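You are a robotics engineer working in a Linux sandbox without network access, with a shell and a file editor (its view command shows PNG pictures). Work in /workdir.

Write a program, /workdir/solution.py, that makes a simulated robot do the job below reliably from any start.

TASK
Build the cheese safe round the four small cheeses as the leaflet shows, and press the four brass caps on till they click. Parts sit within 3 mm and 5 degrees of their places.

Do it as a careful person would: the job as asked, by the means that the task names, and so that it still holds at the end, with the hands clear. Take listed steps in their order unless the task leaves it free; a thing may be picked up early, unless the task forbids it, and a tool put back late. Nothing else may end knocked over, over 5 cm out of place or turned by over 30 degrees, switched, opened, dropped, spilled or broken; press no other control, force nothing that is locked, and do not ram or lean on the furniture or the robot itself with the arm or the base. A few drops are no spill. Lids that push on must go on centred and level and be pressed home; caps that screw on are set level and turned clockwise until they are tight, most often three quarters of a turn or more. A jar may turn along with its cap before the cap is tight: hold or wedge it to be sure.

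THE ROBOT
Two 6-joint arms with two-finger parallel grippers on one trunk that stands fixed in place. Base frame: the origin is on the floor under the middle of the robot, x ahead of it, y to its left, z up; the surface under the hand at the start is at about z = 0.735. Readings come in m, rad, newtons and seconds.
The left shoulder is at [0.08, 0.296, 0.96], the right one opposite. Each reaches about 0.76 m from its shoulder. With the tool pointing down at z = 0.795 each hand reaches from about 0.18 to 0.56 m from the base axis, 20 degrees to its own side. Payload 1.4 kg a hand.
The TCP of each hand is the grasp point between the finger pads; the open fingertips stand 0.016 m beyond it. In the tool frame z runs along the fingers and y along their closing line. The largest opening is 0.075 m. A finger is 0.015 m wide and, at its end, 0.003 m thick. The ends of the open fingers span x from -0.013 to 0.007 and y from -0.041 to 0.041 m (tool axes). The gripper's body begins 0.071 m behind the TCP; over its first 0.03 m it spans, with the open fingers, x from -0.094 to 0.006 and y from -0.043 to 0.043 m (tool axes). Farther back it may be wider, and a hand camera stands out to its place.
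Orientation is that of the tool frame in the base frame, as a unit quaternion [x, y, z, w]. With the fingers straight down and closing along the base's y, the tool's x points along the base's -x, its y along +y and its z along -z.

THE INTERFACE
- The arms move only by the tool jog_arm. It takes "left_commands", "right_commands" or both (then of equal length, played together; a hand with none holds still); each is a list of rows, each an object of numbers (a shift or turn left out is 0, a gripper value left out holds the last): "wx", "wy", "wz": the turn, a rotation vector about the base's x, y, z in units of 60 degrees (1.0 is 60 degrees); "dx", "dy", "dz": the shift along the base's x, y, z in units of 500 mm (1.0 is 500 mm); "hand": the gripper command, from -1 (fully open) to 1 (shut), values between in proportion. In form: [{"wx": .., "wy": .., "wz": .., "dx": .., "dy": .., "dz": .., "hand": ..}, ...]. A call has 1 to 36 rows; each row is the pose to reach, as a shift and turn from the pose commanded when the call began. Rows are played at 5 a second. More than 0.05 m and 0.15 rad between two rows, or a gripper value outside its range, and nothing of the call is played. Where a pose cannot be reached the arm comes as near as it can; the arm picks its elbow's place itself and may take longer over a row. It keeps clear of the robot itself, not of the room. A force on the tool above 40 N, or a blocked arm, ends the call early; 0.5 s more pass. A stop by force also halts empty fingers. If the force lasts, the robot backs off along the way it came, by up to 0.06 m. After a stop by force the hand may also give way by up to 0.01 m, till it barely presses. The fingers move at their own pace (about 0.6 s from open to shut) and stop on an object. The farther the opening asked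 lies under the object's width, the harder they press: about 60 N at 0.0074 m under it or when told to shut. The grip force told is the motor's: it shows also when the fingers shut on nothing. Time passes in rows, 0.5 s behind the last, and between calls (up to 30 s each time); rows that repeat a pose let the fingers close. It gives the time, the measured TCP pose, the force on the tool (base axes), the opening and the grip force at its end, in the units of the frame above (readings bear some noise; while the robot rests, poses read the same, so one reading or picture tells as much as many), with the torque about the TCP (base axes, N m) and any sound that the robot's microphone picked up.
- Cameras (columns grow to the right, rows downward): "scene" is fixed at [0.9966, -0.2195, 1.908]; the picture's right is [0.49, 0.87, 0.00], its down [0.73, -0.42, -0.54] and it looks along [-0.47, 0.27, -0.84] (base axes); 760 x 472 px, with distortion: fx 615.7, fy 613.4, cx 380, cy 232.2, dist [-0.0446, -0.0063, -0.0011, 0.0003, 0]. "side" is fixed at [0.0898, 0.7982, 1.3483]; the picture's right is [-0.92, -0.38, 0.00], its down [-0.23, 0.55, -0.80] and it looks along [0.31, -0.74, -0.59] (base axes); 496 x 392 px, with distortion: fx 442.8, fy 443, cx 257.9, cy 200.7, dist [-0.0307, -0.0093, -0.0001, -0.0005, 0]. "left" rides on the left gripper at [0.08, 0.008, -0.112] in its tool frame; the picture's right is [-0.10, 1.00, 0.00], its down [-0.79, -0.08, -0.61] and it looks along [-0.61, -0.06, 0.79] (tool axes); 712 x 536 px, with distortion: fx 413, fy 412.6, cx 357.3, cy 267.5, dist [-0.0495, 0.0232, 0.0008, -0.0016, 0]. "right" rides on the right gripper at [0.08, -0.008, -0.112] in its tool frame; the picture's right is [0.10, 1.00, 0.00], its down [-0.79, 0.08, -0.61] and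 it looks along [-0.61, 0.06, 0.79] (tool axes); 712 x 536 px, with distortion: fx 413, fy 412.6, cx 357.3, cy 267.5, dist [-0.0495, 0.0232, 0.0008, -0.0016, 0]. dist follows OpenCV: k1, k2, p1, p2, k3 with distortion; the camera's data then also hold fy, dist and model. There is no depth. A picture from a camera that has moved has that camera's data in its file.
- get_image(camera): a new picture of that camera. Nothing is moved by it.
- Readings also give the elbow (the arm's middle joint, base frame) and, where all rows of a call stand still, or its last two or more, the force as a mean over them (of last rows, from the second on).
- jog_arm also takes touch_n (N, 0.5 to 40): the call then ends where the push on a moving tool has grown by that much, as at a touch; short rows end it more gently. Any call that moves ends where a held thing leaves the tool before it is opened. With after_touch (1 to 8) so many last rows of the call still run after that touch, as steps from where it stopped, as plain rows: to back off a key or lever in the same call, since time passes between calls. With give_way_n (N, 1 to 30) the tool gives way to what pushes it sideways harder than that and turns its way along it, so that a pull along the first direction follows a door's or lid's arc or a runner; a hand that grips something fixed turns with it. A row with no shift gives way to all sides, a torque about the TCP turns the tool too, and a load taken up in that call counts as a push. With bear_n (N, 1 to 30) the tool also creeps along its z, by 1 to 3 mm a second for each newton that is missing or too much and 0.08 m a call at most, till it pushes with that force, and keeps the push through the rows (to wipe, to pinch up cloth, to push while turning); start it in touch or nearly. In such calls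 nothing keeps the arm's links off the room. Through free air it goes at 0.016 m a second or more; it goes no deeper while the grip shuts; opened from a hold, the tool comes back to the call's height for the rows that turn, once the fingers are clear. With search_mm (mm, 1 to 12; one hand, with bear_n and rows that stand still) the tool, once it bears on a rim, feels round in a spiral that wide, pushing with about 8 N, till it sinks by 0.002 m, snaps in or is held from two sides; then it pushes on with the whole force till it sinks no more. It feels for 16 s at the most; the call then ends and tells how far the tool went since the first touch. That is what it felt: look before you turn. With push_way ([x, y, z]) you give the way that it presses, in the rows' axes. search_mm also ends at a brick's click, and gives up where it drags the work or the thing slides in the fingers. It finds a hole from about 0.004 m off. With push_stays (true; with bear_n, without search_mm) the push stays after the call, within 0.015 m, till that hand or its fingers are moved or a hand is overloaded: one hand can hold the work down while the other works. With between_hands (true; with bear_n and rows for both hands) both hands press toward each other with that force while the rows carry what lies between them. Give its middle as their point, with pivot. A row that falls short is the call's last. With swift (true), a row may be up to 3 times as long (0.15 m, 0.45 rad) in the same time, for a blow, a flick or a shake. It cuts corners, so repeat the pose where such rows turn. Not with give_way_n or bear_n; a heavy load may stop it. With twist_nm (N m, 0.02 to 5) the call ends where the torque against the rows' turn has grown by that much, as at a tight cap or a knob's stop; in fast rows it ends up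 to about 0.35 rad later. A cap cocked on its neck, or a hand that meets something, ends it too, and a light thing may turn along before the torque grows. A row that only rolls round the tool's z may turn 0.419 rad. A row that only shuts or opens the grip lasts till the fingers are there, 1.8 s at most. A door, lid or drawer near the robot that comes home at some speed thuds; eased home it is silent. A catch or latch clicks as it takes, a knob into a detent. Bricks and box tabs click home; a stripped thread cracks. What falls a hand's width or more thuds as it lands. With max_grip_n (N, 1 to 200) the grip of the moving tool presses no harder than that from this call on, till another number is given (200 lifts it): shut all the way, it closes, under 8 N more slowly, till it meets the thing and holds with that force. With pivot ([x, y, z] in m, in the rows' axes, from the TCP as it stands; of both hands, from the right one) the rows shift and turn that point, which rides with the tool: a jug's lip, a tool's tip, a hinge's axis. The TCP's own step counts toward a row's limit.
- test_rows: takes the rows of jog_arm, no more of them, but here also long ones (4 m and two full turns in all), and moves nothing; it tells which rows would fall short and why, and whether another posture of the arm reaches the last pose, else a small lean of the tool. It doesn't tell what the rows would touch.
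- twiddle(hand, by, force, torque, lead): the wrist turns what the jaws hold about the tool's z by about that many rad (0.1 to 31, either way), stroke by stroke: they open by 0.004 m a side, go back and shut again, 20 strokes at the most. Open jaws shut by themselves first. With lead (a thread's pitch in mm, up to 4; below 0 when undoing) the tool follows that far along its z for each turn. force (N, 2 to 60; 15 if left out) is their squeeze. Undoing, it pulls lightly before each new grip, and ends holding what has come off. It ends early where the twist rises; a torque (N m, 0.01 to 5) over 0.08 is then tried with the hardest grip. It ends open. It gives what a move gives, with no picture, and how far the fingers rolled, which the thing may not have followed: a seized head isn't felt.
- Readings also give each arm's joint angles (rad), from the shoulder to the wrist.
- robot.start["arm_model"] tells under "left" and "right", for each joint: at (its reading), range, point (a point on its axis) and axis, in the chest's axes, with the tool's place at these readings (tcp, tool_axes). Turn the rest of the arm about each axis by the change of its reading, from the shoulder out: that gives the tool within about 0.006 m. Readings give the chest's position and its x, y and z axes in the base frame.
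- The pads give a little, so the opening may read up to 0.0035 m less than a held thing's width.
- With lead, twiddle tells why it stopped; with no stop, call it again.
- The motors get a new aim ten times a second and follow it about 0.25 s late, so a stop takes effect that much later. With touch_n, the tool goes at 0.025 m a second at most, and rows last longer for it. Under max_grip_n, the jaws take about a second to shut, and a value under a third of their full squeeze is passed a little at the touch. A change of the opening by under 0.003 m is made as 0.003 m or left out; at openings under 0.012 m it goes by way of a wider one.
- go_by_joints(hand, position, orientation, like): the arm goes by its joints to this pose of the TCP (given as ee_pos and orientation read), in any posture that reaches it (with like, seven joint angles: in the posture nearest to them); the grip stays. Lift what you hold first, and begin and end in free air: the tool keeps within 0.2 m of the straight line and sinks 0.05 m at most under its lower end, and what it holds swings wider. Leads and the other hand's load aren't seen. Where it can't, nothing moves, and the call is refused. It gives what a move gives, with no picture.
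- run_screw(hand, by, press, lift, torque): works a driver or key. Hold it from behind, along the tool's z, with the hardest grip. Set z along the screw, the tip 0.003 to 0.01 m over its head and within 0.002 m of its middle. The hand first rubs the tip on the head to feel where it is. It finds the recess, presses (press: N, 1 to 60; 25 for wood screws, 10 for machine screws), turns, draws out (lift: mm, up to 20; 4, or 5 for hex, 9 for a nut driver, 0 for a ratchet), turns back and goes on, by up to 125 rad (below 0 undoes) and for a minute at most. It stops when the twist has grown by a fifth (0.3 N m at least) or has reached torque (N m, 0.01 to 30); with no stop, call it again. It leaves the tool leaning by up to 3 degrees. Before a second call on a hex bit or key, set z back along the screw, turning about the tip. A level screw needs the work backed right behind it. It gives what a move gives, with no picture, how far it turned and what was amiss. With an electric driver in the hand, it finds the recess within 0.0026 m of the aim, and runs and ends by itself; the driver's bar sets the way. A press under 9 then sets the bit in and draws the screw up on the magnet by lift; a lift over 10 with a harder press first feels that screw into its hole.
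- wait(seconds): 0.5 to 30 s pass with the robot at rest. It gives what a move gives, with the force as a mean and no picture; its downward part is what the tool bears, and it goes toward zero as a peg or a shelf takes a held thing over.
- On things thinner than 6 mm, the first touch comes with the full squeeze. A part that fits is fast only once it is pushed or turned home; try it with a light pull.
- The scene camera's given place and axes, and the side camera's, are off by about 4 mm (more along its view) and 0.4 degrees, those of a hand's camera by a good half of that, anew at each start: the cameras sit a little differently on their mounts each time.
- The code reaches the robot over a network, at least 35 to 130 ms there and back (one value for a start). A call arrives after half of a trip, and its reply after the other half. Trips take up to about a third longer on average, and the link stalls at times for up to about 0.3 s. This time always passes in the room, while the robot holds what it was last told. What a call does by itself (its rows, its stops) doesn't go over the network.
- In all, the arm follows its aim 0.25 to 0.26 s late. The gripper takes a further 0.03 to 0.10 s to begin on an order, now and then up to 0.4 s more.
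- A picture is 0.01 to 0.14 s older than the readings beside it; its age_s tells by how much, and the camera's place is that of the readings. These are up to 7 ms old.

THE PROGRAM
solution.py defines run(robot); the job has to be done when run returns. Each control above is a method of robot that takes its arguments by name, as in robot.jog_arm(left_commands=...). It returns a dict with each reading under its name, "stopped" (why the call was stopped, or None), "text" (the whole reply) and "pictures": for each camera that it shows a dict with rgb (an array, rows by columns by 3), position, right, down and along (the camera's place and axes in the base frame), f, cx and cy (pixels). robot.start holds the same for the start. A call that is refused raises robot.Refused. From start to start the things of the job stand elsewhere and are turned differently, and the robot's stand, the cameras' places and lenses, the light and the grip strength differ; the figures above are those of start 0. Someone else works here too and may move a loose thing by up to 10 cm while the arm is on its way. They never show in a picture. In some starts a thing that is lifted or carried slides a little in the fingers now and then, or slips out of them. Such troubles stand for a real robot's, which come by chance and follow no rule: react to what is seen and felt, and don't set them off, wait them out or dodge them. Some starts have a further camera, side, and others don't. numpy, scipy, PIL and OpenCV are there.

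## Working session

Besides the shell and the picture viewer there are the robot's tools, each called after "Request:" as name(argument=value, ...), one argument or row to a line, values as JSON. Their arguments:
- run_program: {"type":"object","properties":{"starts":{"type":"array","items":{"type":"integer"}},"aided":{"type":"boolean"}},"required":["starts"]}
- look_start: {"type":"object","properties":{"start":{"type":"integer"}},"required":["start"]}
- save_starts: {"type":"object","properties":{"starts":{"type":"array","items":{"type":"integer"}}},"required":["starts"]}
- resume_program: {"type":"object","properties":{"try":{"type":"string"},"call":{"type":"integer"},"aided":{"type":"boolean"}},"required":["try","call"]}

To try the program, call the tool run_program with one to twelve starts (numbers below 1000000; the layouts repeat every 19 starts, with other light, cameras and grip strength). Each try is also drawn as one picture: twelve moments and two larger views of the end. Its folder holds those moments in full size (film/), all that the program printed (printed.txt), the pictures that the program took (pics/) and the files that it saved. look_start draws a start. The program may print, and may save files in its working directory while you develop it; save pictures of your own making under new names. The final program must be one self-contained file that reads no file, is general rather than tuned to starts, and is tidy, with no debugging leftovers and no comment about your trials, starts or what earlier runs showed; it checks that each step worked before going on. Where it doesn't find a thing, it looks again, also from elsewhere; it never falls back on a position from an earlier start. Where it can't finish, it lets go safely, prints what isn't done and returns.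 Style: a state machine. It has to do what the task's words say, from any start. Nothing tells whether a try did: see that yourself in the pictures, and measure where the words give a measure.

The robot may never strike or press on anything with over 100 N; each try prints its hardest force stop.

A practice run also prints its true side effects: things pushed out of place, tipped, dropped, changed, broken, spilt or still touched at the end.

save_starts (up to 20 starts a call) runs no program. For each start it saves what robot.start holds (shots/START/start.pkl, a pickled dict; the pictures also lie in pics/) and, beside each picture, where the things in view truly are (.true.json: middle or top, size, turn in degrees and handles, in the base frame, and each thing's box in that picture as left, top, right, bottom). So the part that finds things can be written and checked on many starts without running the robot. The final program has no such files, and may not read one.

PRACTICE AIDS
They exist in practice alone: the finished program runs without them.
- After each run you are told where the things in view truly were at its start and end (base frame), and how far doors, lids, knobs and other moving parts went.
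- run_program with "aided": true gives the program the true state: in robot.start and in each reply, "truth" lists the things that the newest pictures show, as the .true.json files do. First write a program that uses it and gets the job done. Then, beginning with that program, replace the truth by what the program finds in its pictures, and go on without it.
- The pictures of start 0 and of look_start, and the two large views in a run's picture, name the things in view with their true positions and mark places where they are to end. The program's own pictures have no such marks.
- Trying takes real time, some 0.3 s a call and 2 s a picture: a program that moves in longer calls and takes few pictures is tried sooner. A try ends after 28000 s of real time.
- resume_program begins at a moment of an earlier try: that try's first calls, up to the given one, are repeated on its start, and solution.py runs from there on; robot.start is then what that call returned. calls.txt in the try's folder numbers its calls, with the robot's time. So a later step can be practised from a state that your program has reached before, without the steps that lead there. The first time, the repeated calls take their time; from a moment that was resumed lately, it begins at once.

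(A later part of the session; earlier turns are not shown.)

View /workdir/v/scenes0.png

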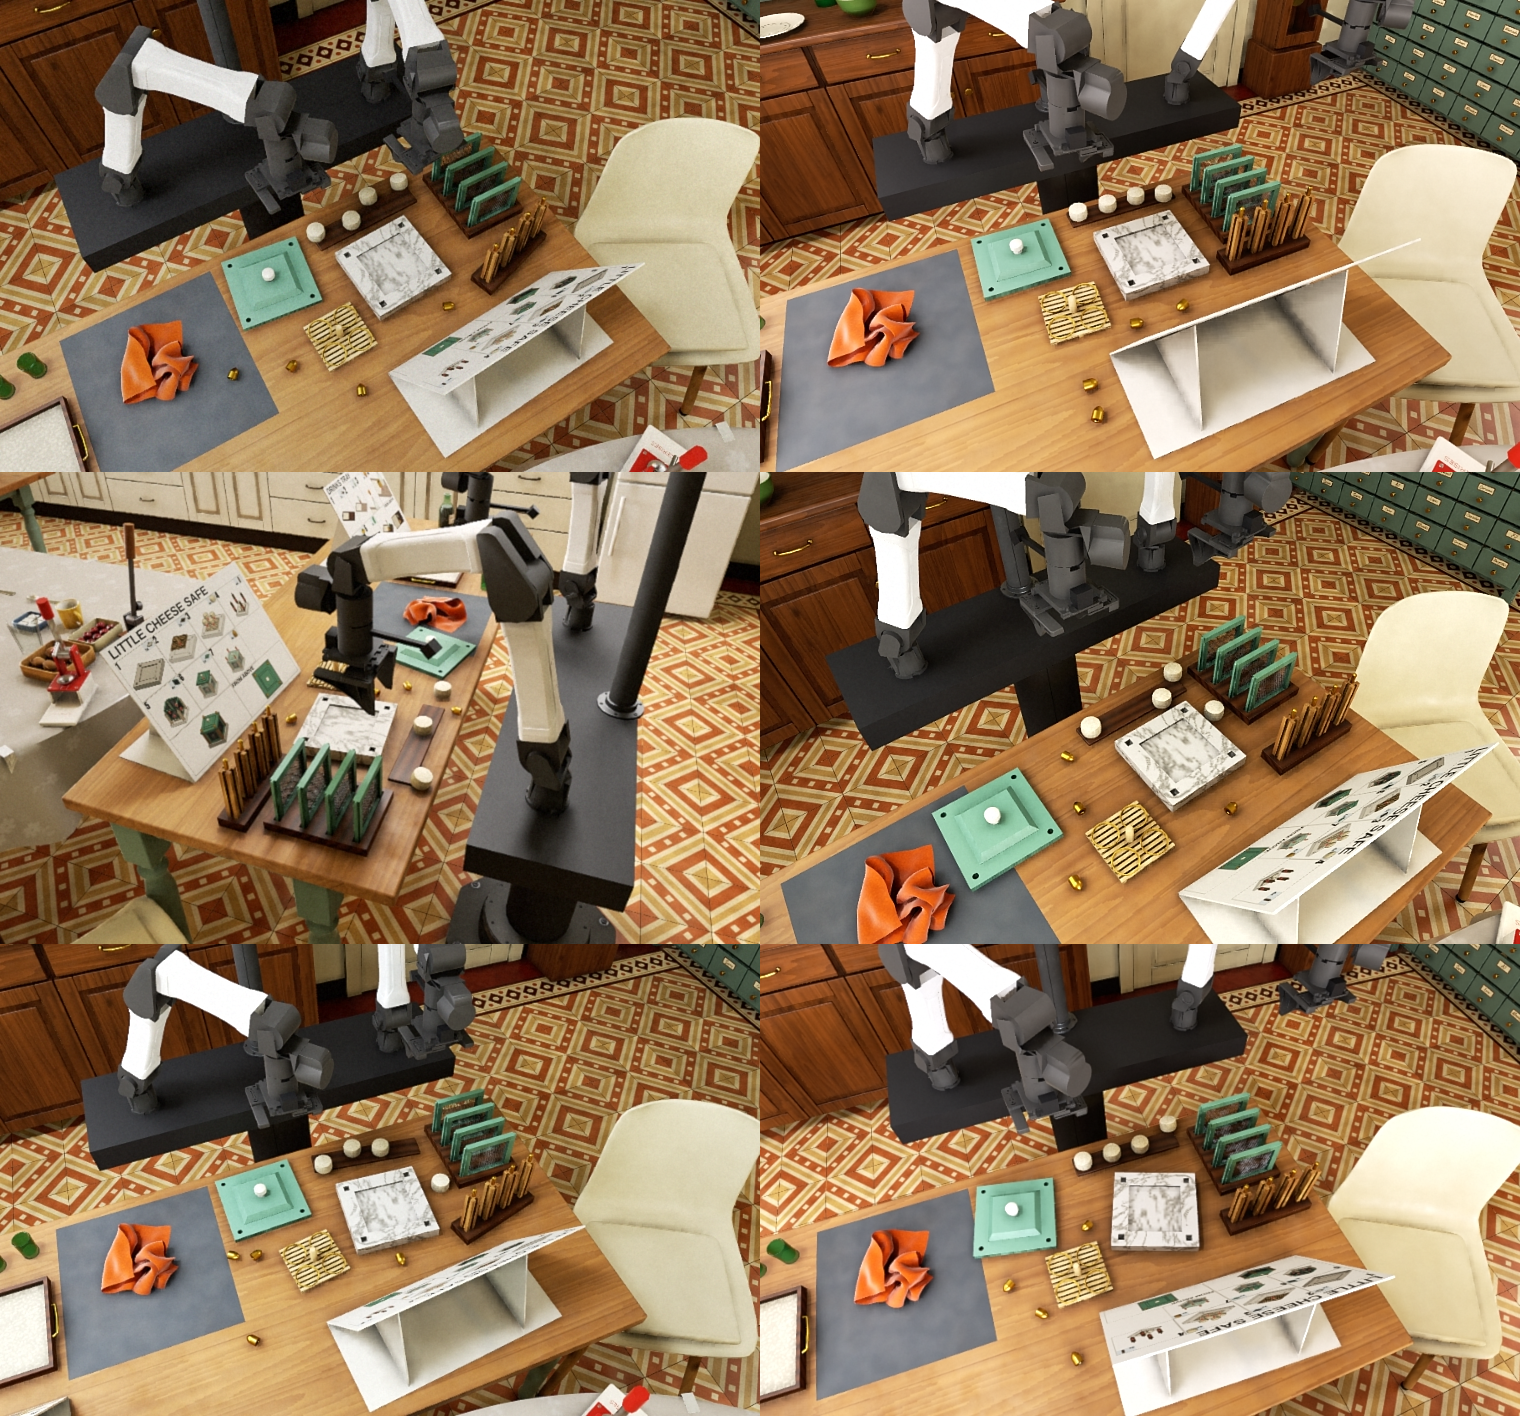

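View /workdir/v/scenes1.png

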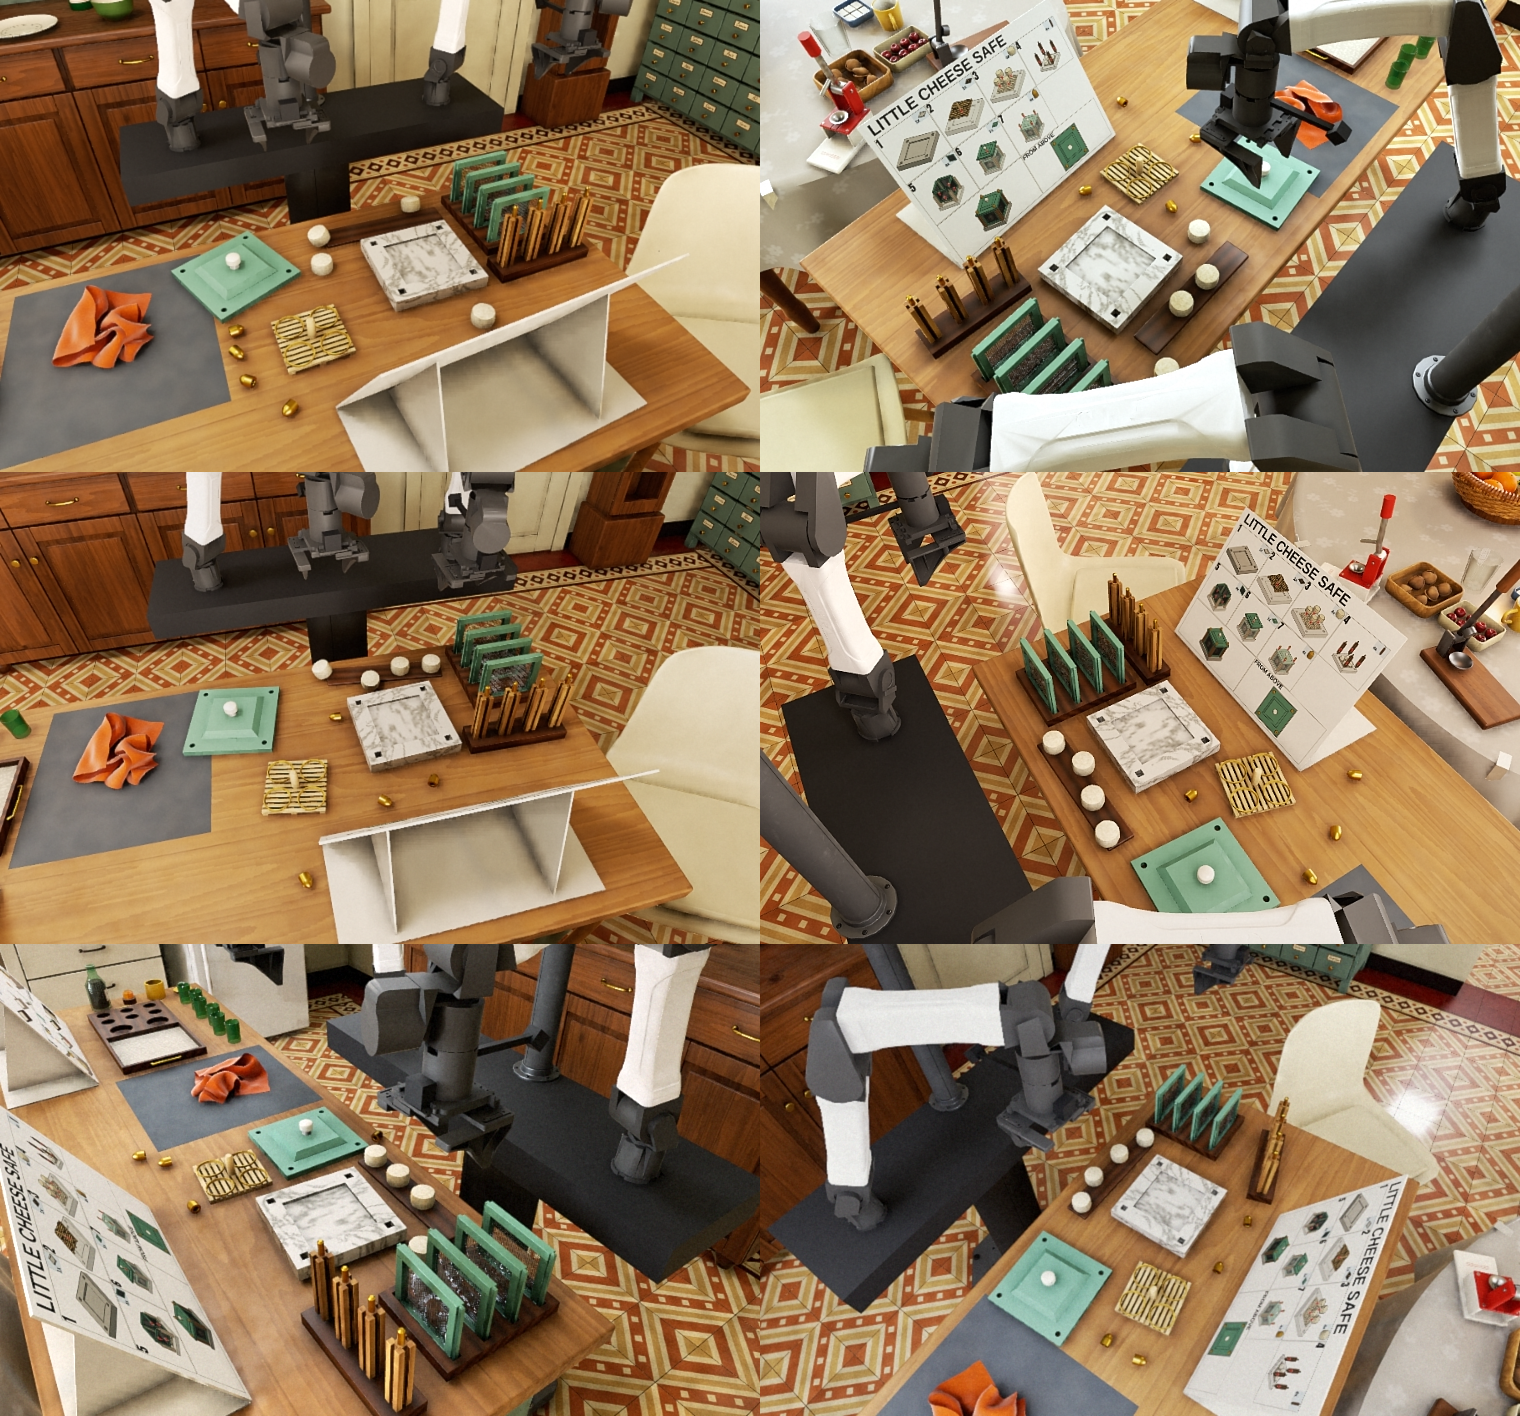

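View /workdir/v/scenes2.png

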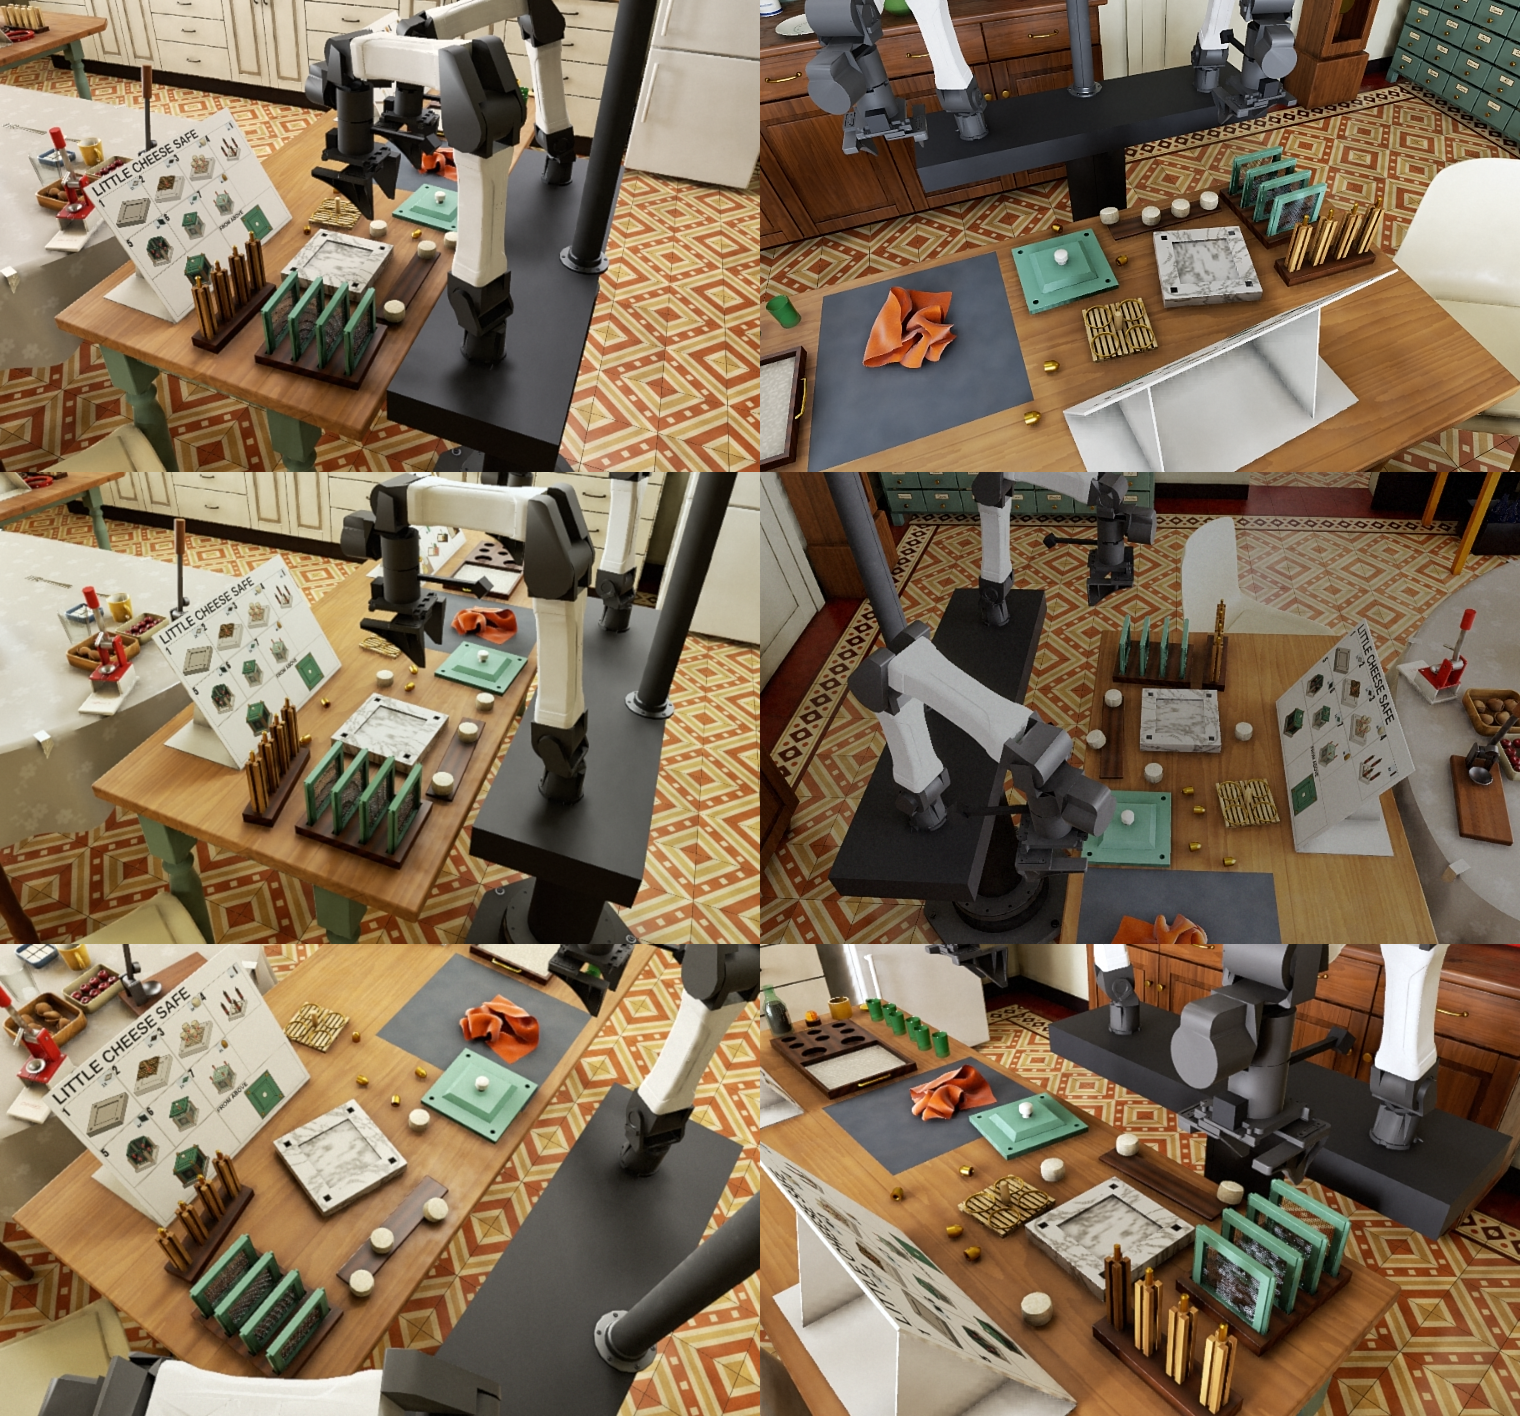

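Request:
look_start(
  start=7,
)

```text
clock: 0.0
left_ee_pos: [0.2219, 0.5012, 0.9622]
left_orientation: [-0.004, 1.0, 0.002, -0.01]
left_wrist_force: [0.4, -0.4, -0.4]
left_moment: [0.0, 0.0, 0.0]
left_opening: 0.075
left_grasp_force: 0.1
left_joint angles: [-0.766, 0.073, 0.0, 1.822, 1.257, 1.587, -0.759]
left_elbow: [0.0881, 0.327, 1.2229]
right_ee_pos: [0.3254, -0.085, 0.9583]
right_orientation: [0.0, 1.0, 0.008, 0.006]
right_wrist_force: [-0.2, -0.3, 0.4]
right_moment: [-0.03, -0.05, 0.0]
right_opening: 0.075
right_grasp_force: 0.1
right_joint angles: [0.604, 0.387, 0.0, 1.445, 1.29, 1.564, 0.604]
right_elbow: [0.159, -0.2321, 1.204]
chest position: [-0.0001, -0.0001, 0.96]
chest axes: [[1.0, 0.0, 0.0], [0.0, 1.0, 0.0], [0.0, 0.0, 1.0]]
pictures: runs/002_start7/pics/000_scene.png, runs/002_start7/pics/000_right.png, runs/002_start7/pics/000_left.png, runs/002_start7/pics/000_side.png
```

```bash
cd /workdir; python3 -c "
import pickle,cv2,numpy as np
ims=[pickle.load(open(f'shots/{i}/start.pkl','rb'))['pictures']['side']['rgb'] for i in range(19)]
print([i.shape for i in ims])
ims=[cv2.resize(i,(496,392)) for i in ims]
g=ims[:12]
cv2.imwrite(f'v/sides.png',np.vstack([np.hstack(g[0:4]),np.hstack(g[4:8]),np.hstack(g[8:12])])[:,:,::-1])
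im=pickle.load(open(f'shots/16/start.pkl','rb'))['pictures']['scene']['rgb']
cv2.imwrite('v/leaf.png',cv2.resize(im[0:280,30:330],None,fx=4,fy=4,interpolation=cv2.INTER_CUBIC)[:,:,::-1])
"
```

```text
[(392, 496, 3), (392, 496, 3), (392, 496, 3), (392, 496, 3), (392, 496, 3), (392, 496, 3), (392, 496, 3), (392, 496, 3), (392, 496, 3), (392, 496, 3), (392, 496, 3), (392, 496, 3), (392, 496, 3), (392, 496, 3), (392, 496, 3), (392, 496, 3), (392, 496, 3), (392, 496, 3), (392, 496, 3)]
```

View /workdir/v/leaf.png

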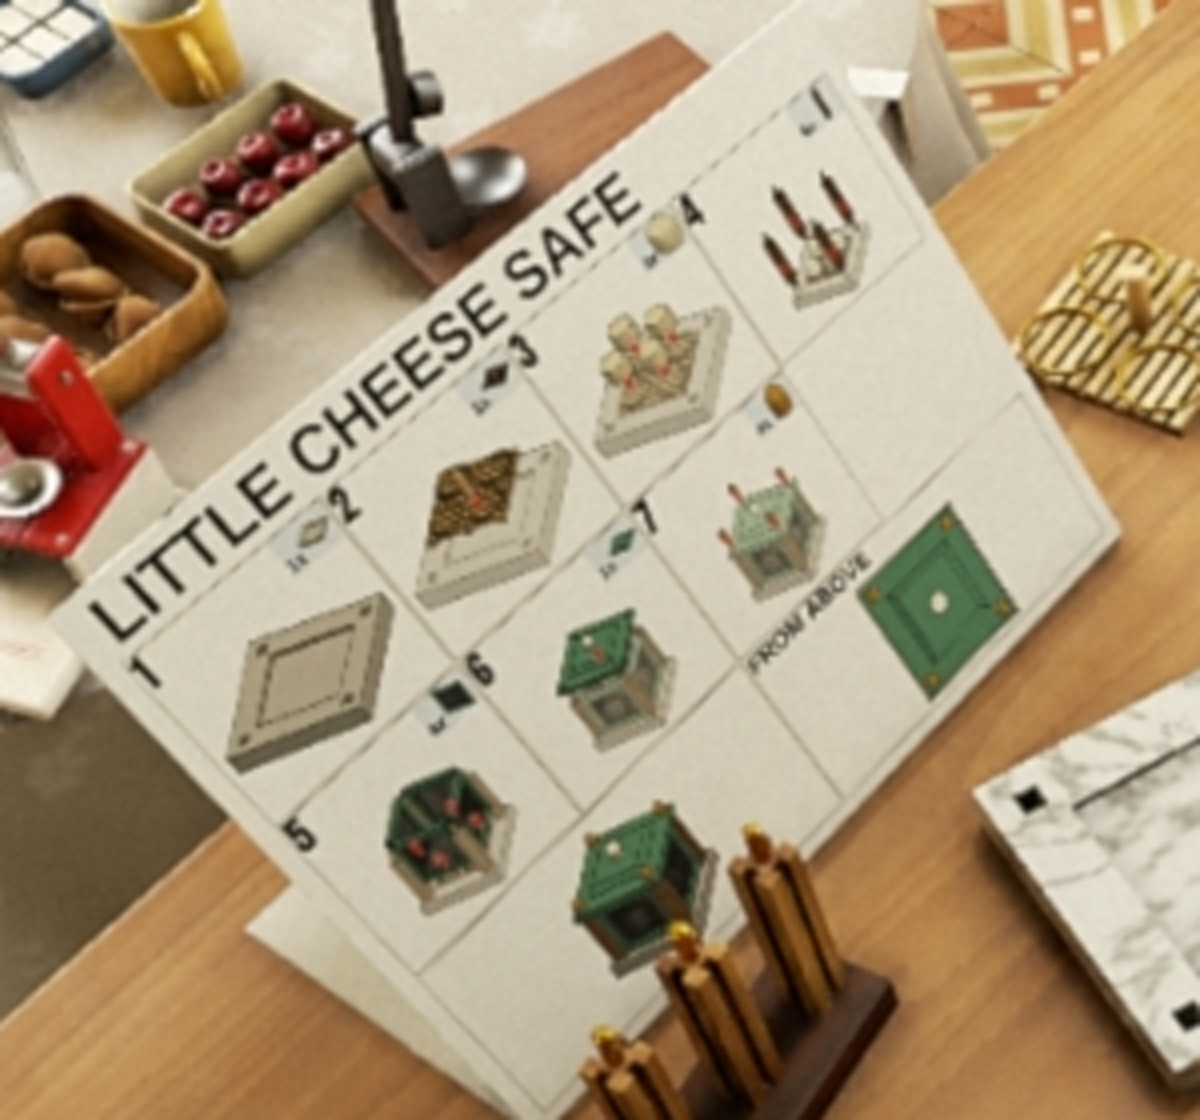

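View /workdir/v/sides.png

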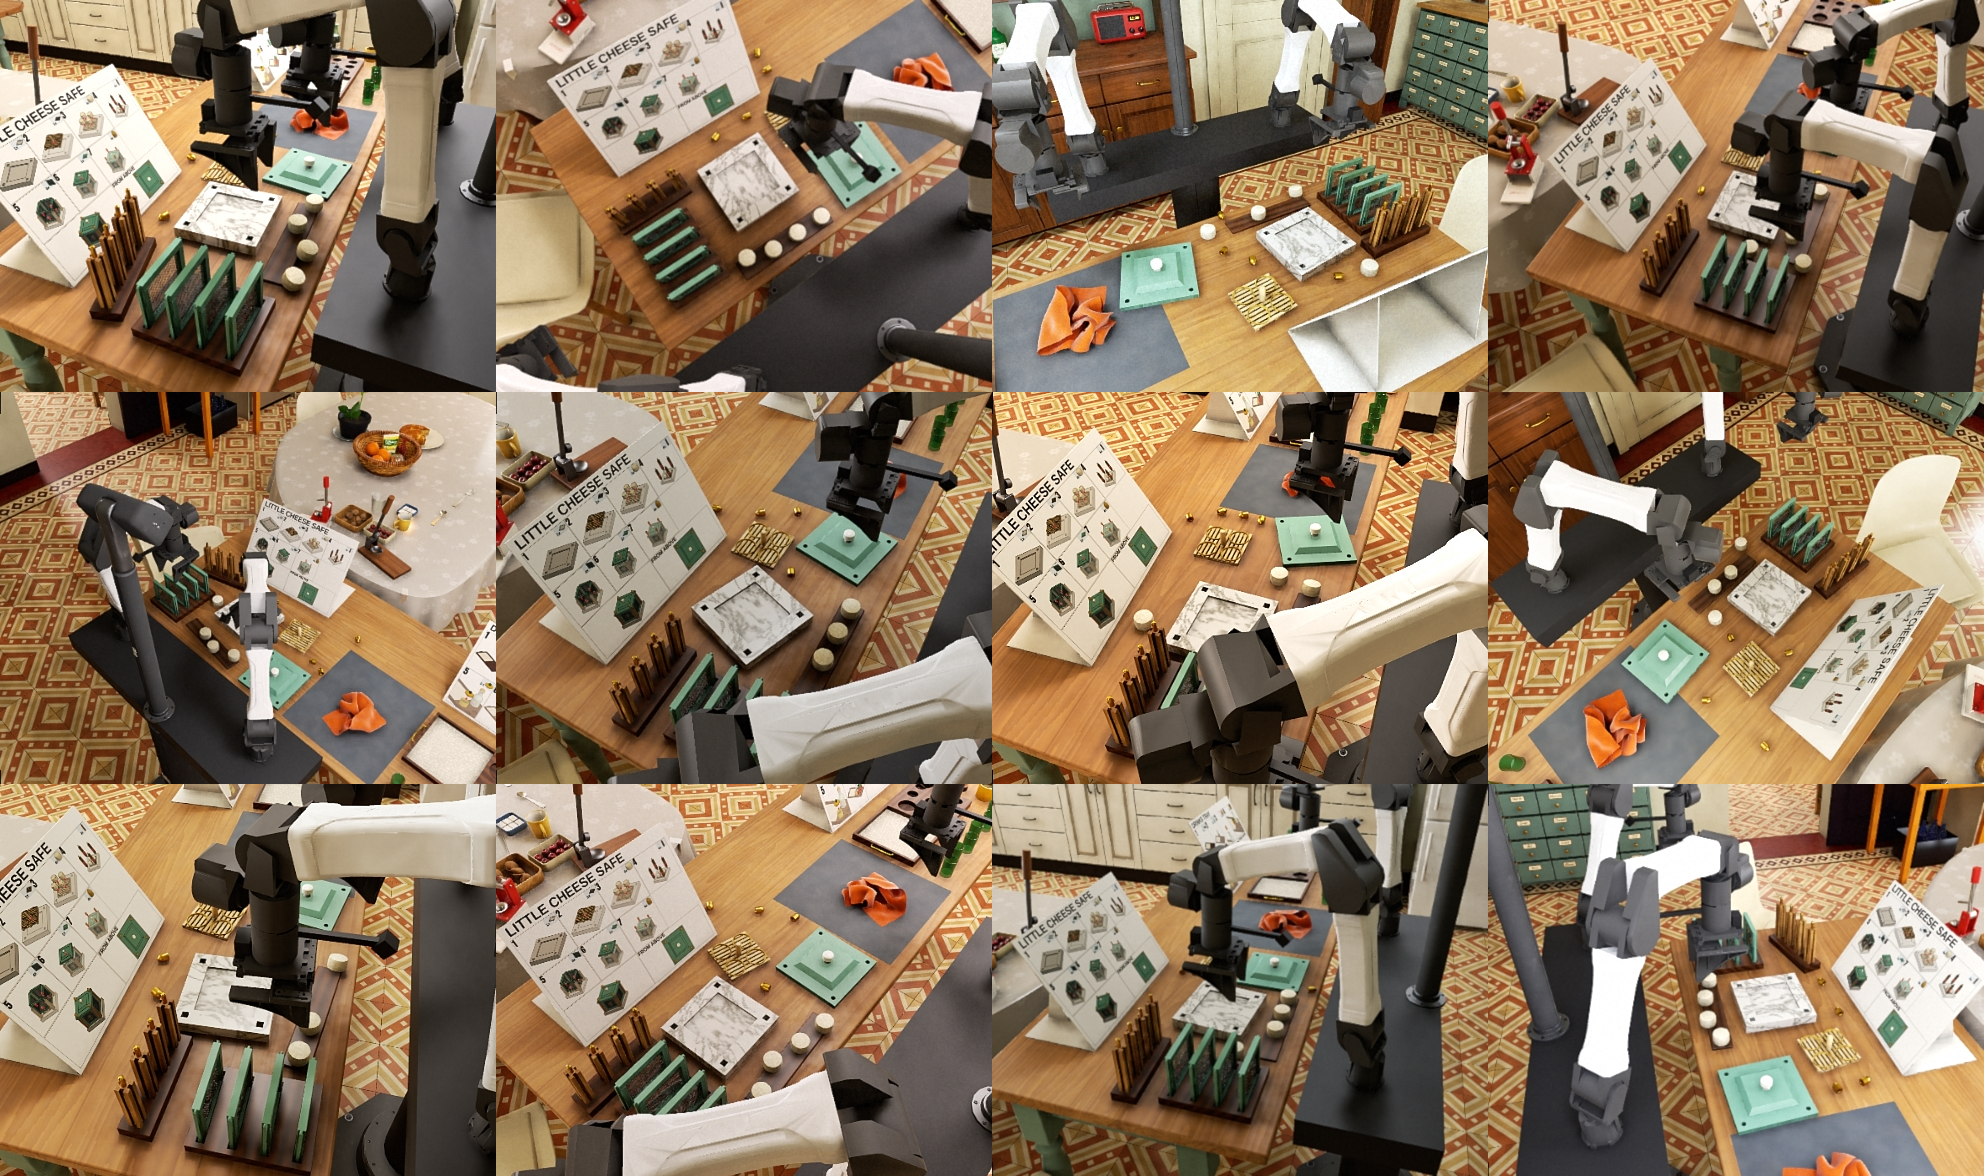

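View /workdir/runs/002_start7/pics/000_scene.png

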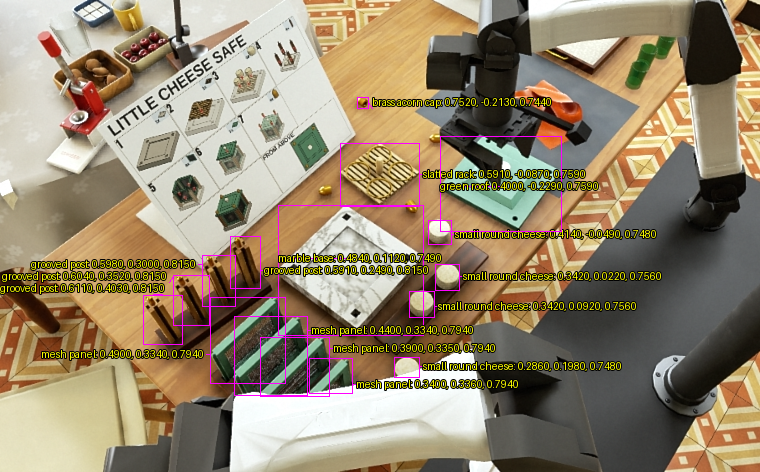

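```bash
cd /workdir; cat > solution.py <<'EOF'
import time, os, sys, numpy as np
def show(tag, r):
    print('-----', tag, 'keys', [k for k in r if k not in('text',)], 'pics', list(r.get('pictures', {})))
    print(r['text'])
def run(robot):
    print(os.getcwd(), sys.version, os.cpu_count())
    t=time.time()
    r = robot.jog_arm(left_commands=[{'dx':0.0}]); show('still', r); print(time.time()-t); t=time.time()
    r = robot.jog_arm(left_commands=[{'dx':0.04},{'dx':0.08},{'dx':0.1}]); show('dx 50', r); print(time.time()-t); t=time.time()
    r = robot.get_image(camera='left'); show('img', r); print(time.time()-t); t=time.time()
    r = robot.wait(seconds=1); show('wait', r); print(time.time()-t); t=time.time()
    r = robot.test_rows(left_commands=[{'dx':0.2},{'dx':0.4},{'dx':0.6}]); show('test', r); print(time.time()-t); t=time.time()
    r = robot.go_by_joints(hand='left', position=[0.40,0.2,0.98], orientation=[0,1,0,0]); show('joints', r); print(time.time()-t); t=time.time()
    r = robot.jog_arm(left_commands=[{'dx':0.0}]); show('still', r); print(time.time()-t); t=time.time()
    r = robot.jog_arm(left_commands=[{'hand':1.0}]); show('shut', r); print(time.time()-t); t=time.time()
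    r = robot.get_image(camera='left'); print(time.time()-t); t=time.time()
    r = robot.get_image(camera='scene'); print(time.time()-t); t=time.time()
    r = robot.get_image(camera='side'); print(time.time()-t); t=time.time()
    a=np.random.rand(1000,1000); b=a@a; print('matmul',time.time()-t)
EOF
```

```text
(no output)
```

Request:
run_program(
  starts=[0],
  aided=true,
)

```text
start 0: the program ran to its end; ended at 7 s after 11 calls; force stops 0; side effects: none; picture: runs/003_start0/film.png
truly, at the start (base frame, m): marble base middle [0.436, 0.126, 0.749], turned -87.0 degrees; grooved post middle [0.52, 0.434, 0.815], turned -74.0 degrees; grooved post middle [0.534, 0.384, 0.815], turned -74.0 degrees; grooved post middle [0.549, 0.334, 0.815], turned -74.0 degrees; grooved post middle [0.563, 0.285, 0.815], turned -74.0 degrees; slatted rack middle [0.519, -0.046, 0.759], turned 92.0 degrees; small round cheese middle [0.248, 0.254, 0.753], turned -24.0 degrees; small round cheese middle [0.248, 0.171, 0.752], turned 14.0 degrees; small round cheese middle [0.29, 0.104, 0.756], turned 52.0 degrees; small round cheese middle [0.279, 0.021, 0.756], turned 78.0 degrees; mesh panel middle [0.283, 0.387, 0.794], turned -90.0 degrees; mesh panel middle [0.333, 0.387, 0.794], turned -90.0 degrees; mesh panel middle [0.383, 0.387, 0.794], turned -90.0 degrees; mesh panel middle [0.433, 0.387, 0.794], turned -90.0 degrees; green roof middle [0.335, -0.116, 0.759], turned -97.0 degrees; brass acorn cap middle [0.529, -0.157, 0.744], turned 120.0 degrees
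truly, at the end (base frame, m): marble base middle [0.436, 0.126, 0.749], turned -87.0 degrees; grooved post middle [0.52, 0.434, 0.815], turned -74.0 degrees; grooved post middle [0.534, 0.384, 0.815], turned -74.0 degrees; grooved post middle [0.549, 0.334, 0.815], turned -74.0 degrees; grooved post middle [0.563, 0.285, 0.815], turned -74.0 degrees; slatted rack middle [0.519, -0.046, 0.759], turned 92.0 degrees; small round cheese middle [0.248, 0.254, 0.753], turned -24.0 degrees; small round cheese middle [0.248, 0.171, 0.752], turned 14.0 degrees; small round cheese middle [0.29, 0.104, 0.756], turned 52.0 degrees; small round cheese middle [0.279, 0.021, 0.756], turned 78.0 degrees; mesh panel middle [0.283, 0.387, 0.794], turned -90.0 degrees; mesh panel middle [0.333, 0.387, 0.794], turned -90.0 degrees; mesh panel middle [0.383, 0.387, 0.794], turned -90.0 degrees; mesh panel middle [0.433, 0.387, 0.794], turned -90.0 degrees; green roof middle [0.335, -0.116, 0.759], turned -97.0 degrees; brass acorn cap middle [0.529, -0.157, 0.744], turned 120.0 degrees
ent', 'right_opening', 'right_grasp_force', 'right_joint angles', 'right_elbow', "left joints allow a turn about the tool's z of", 'chest position', 'chest axes', 'truth', 'pictures'] pics []
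clock: 5.5
left_ee_pos: [0.4003, 0.2005, 0.9811]
left_orientation: [0.0, 1.0, -0.003, 0.003]
left_wrist_force: [-1.4, 0.4, -1.8]
left_mean force: [-2.09, 0.75, -1.32]
left_moment: [-0.02, 0.0, -0.02]
left_opening: 0.075
left_grasp_force: 0.0
left_joint angles: [0.251, 0.49, 0.0, 1.204, 1.438, 1.566, 0.251]
left_elbow: [0.1999, 0.2638, 1.193]
right_ee_pos: [0.2728, -0.0294, 0.9591]
right_orientation: [0.0, 1.0, 0.0, 0.004]
right_wrist_force: [0.5, 0.2, 0.6]
right_mean force: [0.13, -0.09, -0.08]
right_moment: [0.02, 0.03, -0.01]
right_opening: 0.075
right_grasp_force: 0.1
right_joint angles: [0.813, 0.387, 0.0, 1.443, 1.307, 1.576, 0.813]
right_elbow: [0.1421, -0.2129, 1.2041]
left joints allow a turn about the tool's z of: [2.443, -1.745]
chest position: [-0.0001, 0.0, 0.9598]
chest axes: [[1.0, 0.0, 0.0], [0.0, 1.0, 0.0], [0.0, 0.0, 1.0]]
0.5108087062835693
----- shut keys ['stopped', 'clock', 'left_ee_pos', 'left_orientation', 'left_wrist_force', 'left_mean force', 'left_moment', 'left_opening', 'left_grasp_force', 'left_joint angles', 'left_elbow', 'right_ee_pos', 'right_orientation', 'right_wrist_force', 'right_mean force', 'right_moment', 'right_opening', 'right_grasp_force', 'right_joint angles', 'right_elbow', "left joints allow a turn about the tool's z of", 'chest position', 'chest axes', 'truth', 'pictures'] pics []
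clock: 6.7
left_ee_pos: [0.4001, 0.2004, 0.9811]
left_orientation: [-0.001, 1.0, -0.003, 0.003]
left_wrist_force: [-5.1, 1.7, -2.1]
left_mean force: [0.15, 0.24, -0.2]
left_moment: [-0.05, -0.02, -0.06]
left_opening: 0.0
left_grasp_force: 42.7
left_joint angles: [0.251, 0.492, 0.0, 1.204, 1.44, 1.567, 0.253]
left_elbow: [0.1999, 0.2638, 1.193]
right_ee_pos: [0.2728, -0.0293, 0.9591]
right_orientation: [-0.001, 1.0, 0.0, 0.004]
right_wrist_force: [-0.5, -0.7, 0.4]
right_mean force: [-0.28, -0.27, -0.05]
right_moment: [0.0, 0.03, 0.0]
right_opening: 0.075
right_grasp_force: 0.0
right_joint angles: [0.815, 0.387, 0.0, 1.443, 1.307, 1.576, 0.813]
right_elbow: [0.1421, -0.2129, 1.2041]
left joints allow a turn about the tool's z of: [2.443, -1.745]
chest position: [-0.0001, 0.0, 0.9598]
chest axes: [[1.0, 0.0, 0.0], [0.0, 1.0, 0.0], [0.0, 0.0, 1.0]]
1.0007984638214111
0.724576473236084
0.7163608074188232
0.6100254058837891
matmul 0.053581953048706055
```

```bash
cd /workdir; ls -R runs/003_start0 | head -50; cat runs/003_start0/calls.txt; grep -v -E "^right_|^chest|^----- " runs/003_start0/printed.txt | cut -c1-400 | head -100
```

```text
runs/003_start0:
calls.txt
film
film.png
pics
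printed.txt
solution.py

runs/003_start0/film:
00_0s.png
01_0s.png
02_5s.png
03_5s.png
04_5s.png
05_5s.png
06_7s.png
07_7s.png
08_7s.png
09_7s.png
10_7s.png
11_7s.png

runs/003_start0/pics:
000_left.json
000_left.png
000_right.json
000_right.png
000_scene.json
000_scene.png
000_side.json
000_side.png
003_left.json
003_left.png
010_left.json
010_left.png
011_scene.json
011_scene.png
012_side.json
012_side.png
1 0.8 s jog_arm
2 2.0 s jog_arm
3 2.0 s get_image
4 3.6 s wait
5 3.7 s test_rows
6 4.7 s go_by_joints
7 5.5 s jog_arm
8 6.7 s jog_arm
9 6.7 s get_image
10 6.8 s get_image
11 6.9 s get_image
/workdir/runs/003_start0 3.13.15 (main, Aug  5 2026, 12:25:43) [GCC 15.3.0] 2
clock: 0.8
left_ee_pos: [0.3188, 0.2335, 0.9599]
left_orientation: [-0.001, 1.0, -0.005, 0.003]
left_wrist_force: [-0.8, -1.0, -0.3]
left_mean force: [0.06, 0.07, 0.11]
left_moment: [0.03, -0.02, -0.03]
left_opening: 0.075
left_grasp_force: 0.1
left_joint angles: [0.211, 0.14, 0.0, 1.756, 1.239, 1.562, 0.213]
left_elbow: [0.1151, 0.2878, 1.2209]
left joints allow a turn about the tool's z of: [2.443, -1.92]
0.764244794845581
clock: 2.0
left_ee_pos: [0.369, 0.232, 0.9592]
left_orientation: [0.0, 1.0, -0.005, 0.006]
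left_wrist_force: [-5.1, 1.5, -2.0]
left_moment: [0.0, -0.05, 0.0]
left_opening: 0.075
left_grasp_force: 0.0
left_joint angles: [0.187, 0.325, 0.0, 1.527, 1.276, 1.562, 0.187]
left_elbow: [0.1622, 0.281, 1.2099]
left joints allow a turn about the tool's z of: [2.269, -1.92]
0.8085970878601074
taken
0.8374917507171631
clock: 3.6
left_ee_pos: [0.3693, 0.2328, 0.9595]
left_orientation: [-0.001, 1.0, -0.005, 0.007]
left_wrist_force: [-2.2, -0.7, -1.2]
left_mean force: [-1.84, -0.02, -0.58]
left_moment: [0.0, -0.05, 0.0]
left_opening: 0.075
left_grasp_force: 0.1
left_joint angles: [0.185, 0.323, 0.0, 1.527, 1.276, 1.562, 0.185]
left_elbow: [0.1622, 0.281, 1.2099]
0.9459712505340576
left hand would fall short: row 2, 3 (row 2: joint 4 at its end (1 is at the shoulder); short by 0.102 m and 0.0 rad; no clear posture reaches the last pose from here)
0.11335611343383789
clock: 4.7
left_ee_pos: [0.3998, 0.2008, 0.9809]
left_orientation: [0.0, 1.0, -0.002, 0.002]
left_wrist_force: [-6.0, 3.0, -3.6]
left_moment: [-0.09, -0.06, 0.01]
left_opening: 0.075
left_grasp_force: 0.1
left_joint angles: [0.251, 0.492, 0.0, 1.204, 1.44, 1.567, 0.251]
left_elbow: [0.1999, 0.2638, 1.193]
0.6611988544464111
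clock: 5.5
left_ee_pos: [0.4003, 0.2005, 0.9811]
left_orientation: [0.0, 1.0, -0.003, 0.003]
left_wrist_force: [-1.4, 0.4, -1.8]
left_mean force: [-2.09, 0.75, -1.32]
left_moment: [-0.02, 0.0, -0.02]
left_opening: 0.075
left_grasp_force: 0.0
left_joint angles: [0.251, 0.49, 0.0, 1.204, 1.438, 1.566, 0.251]
left_elbow: [0.1999, 0.2638, 1.193]
left joints allow a turn about the tool's z of: [2.443, -1.745]
0.5108087062835693
clock: 6.7
left_ee_pos: [0.4001, 0.2004, 0.9811]
left_orientation: [-0.001, 1.0, -0.003, 0.003]
left_wrist_force: [-5.1, 1.7, -2.1]
left_mean force: [0.15, 0.24, -0.2]
left_moment: [-0.05, -0.02, -0.06]
left_opening: 0.0
left_grasp_force: 42.7
left_joint angles: [0.251, 0.492, 0.0, 1.204, 1.44, 1.567, 0.253]
left_elbow: [0.1999, 0.2638, 1.193]
left joints allow a turn about the tool's z of: [2.443, -1.745]
1.0007984638214111
0.724576473236084
0.7163608074188232
0.6100254058837891
matmul 0.053581953048706055
```

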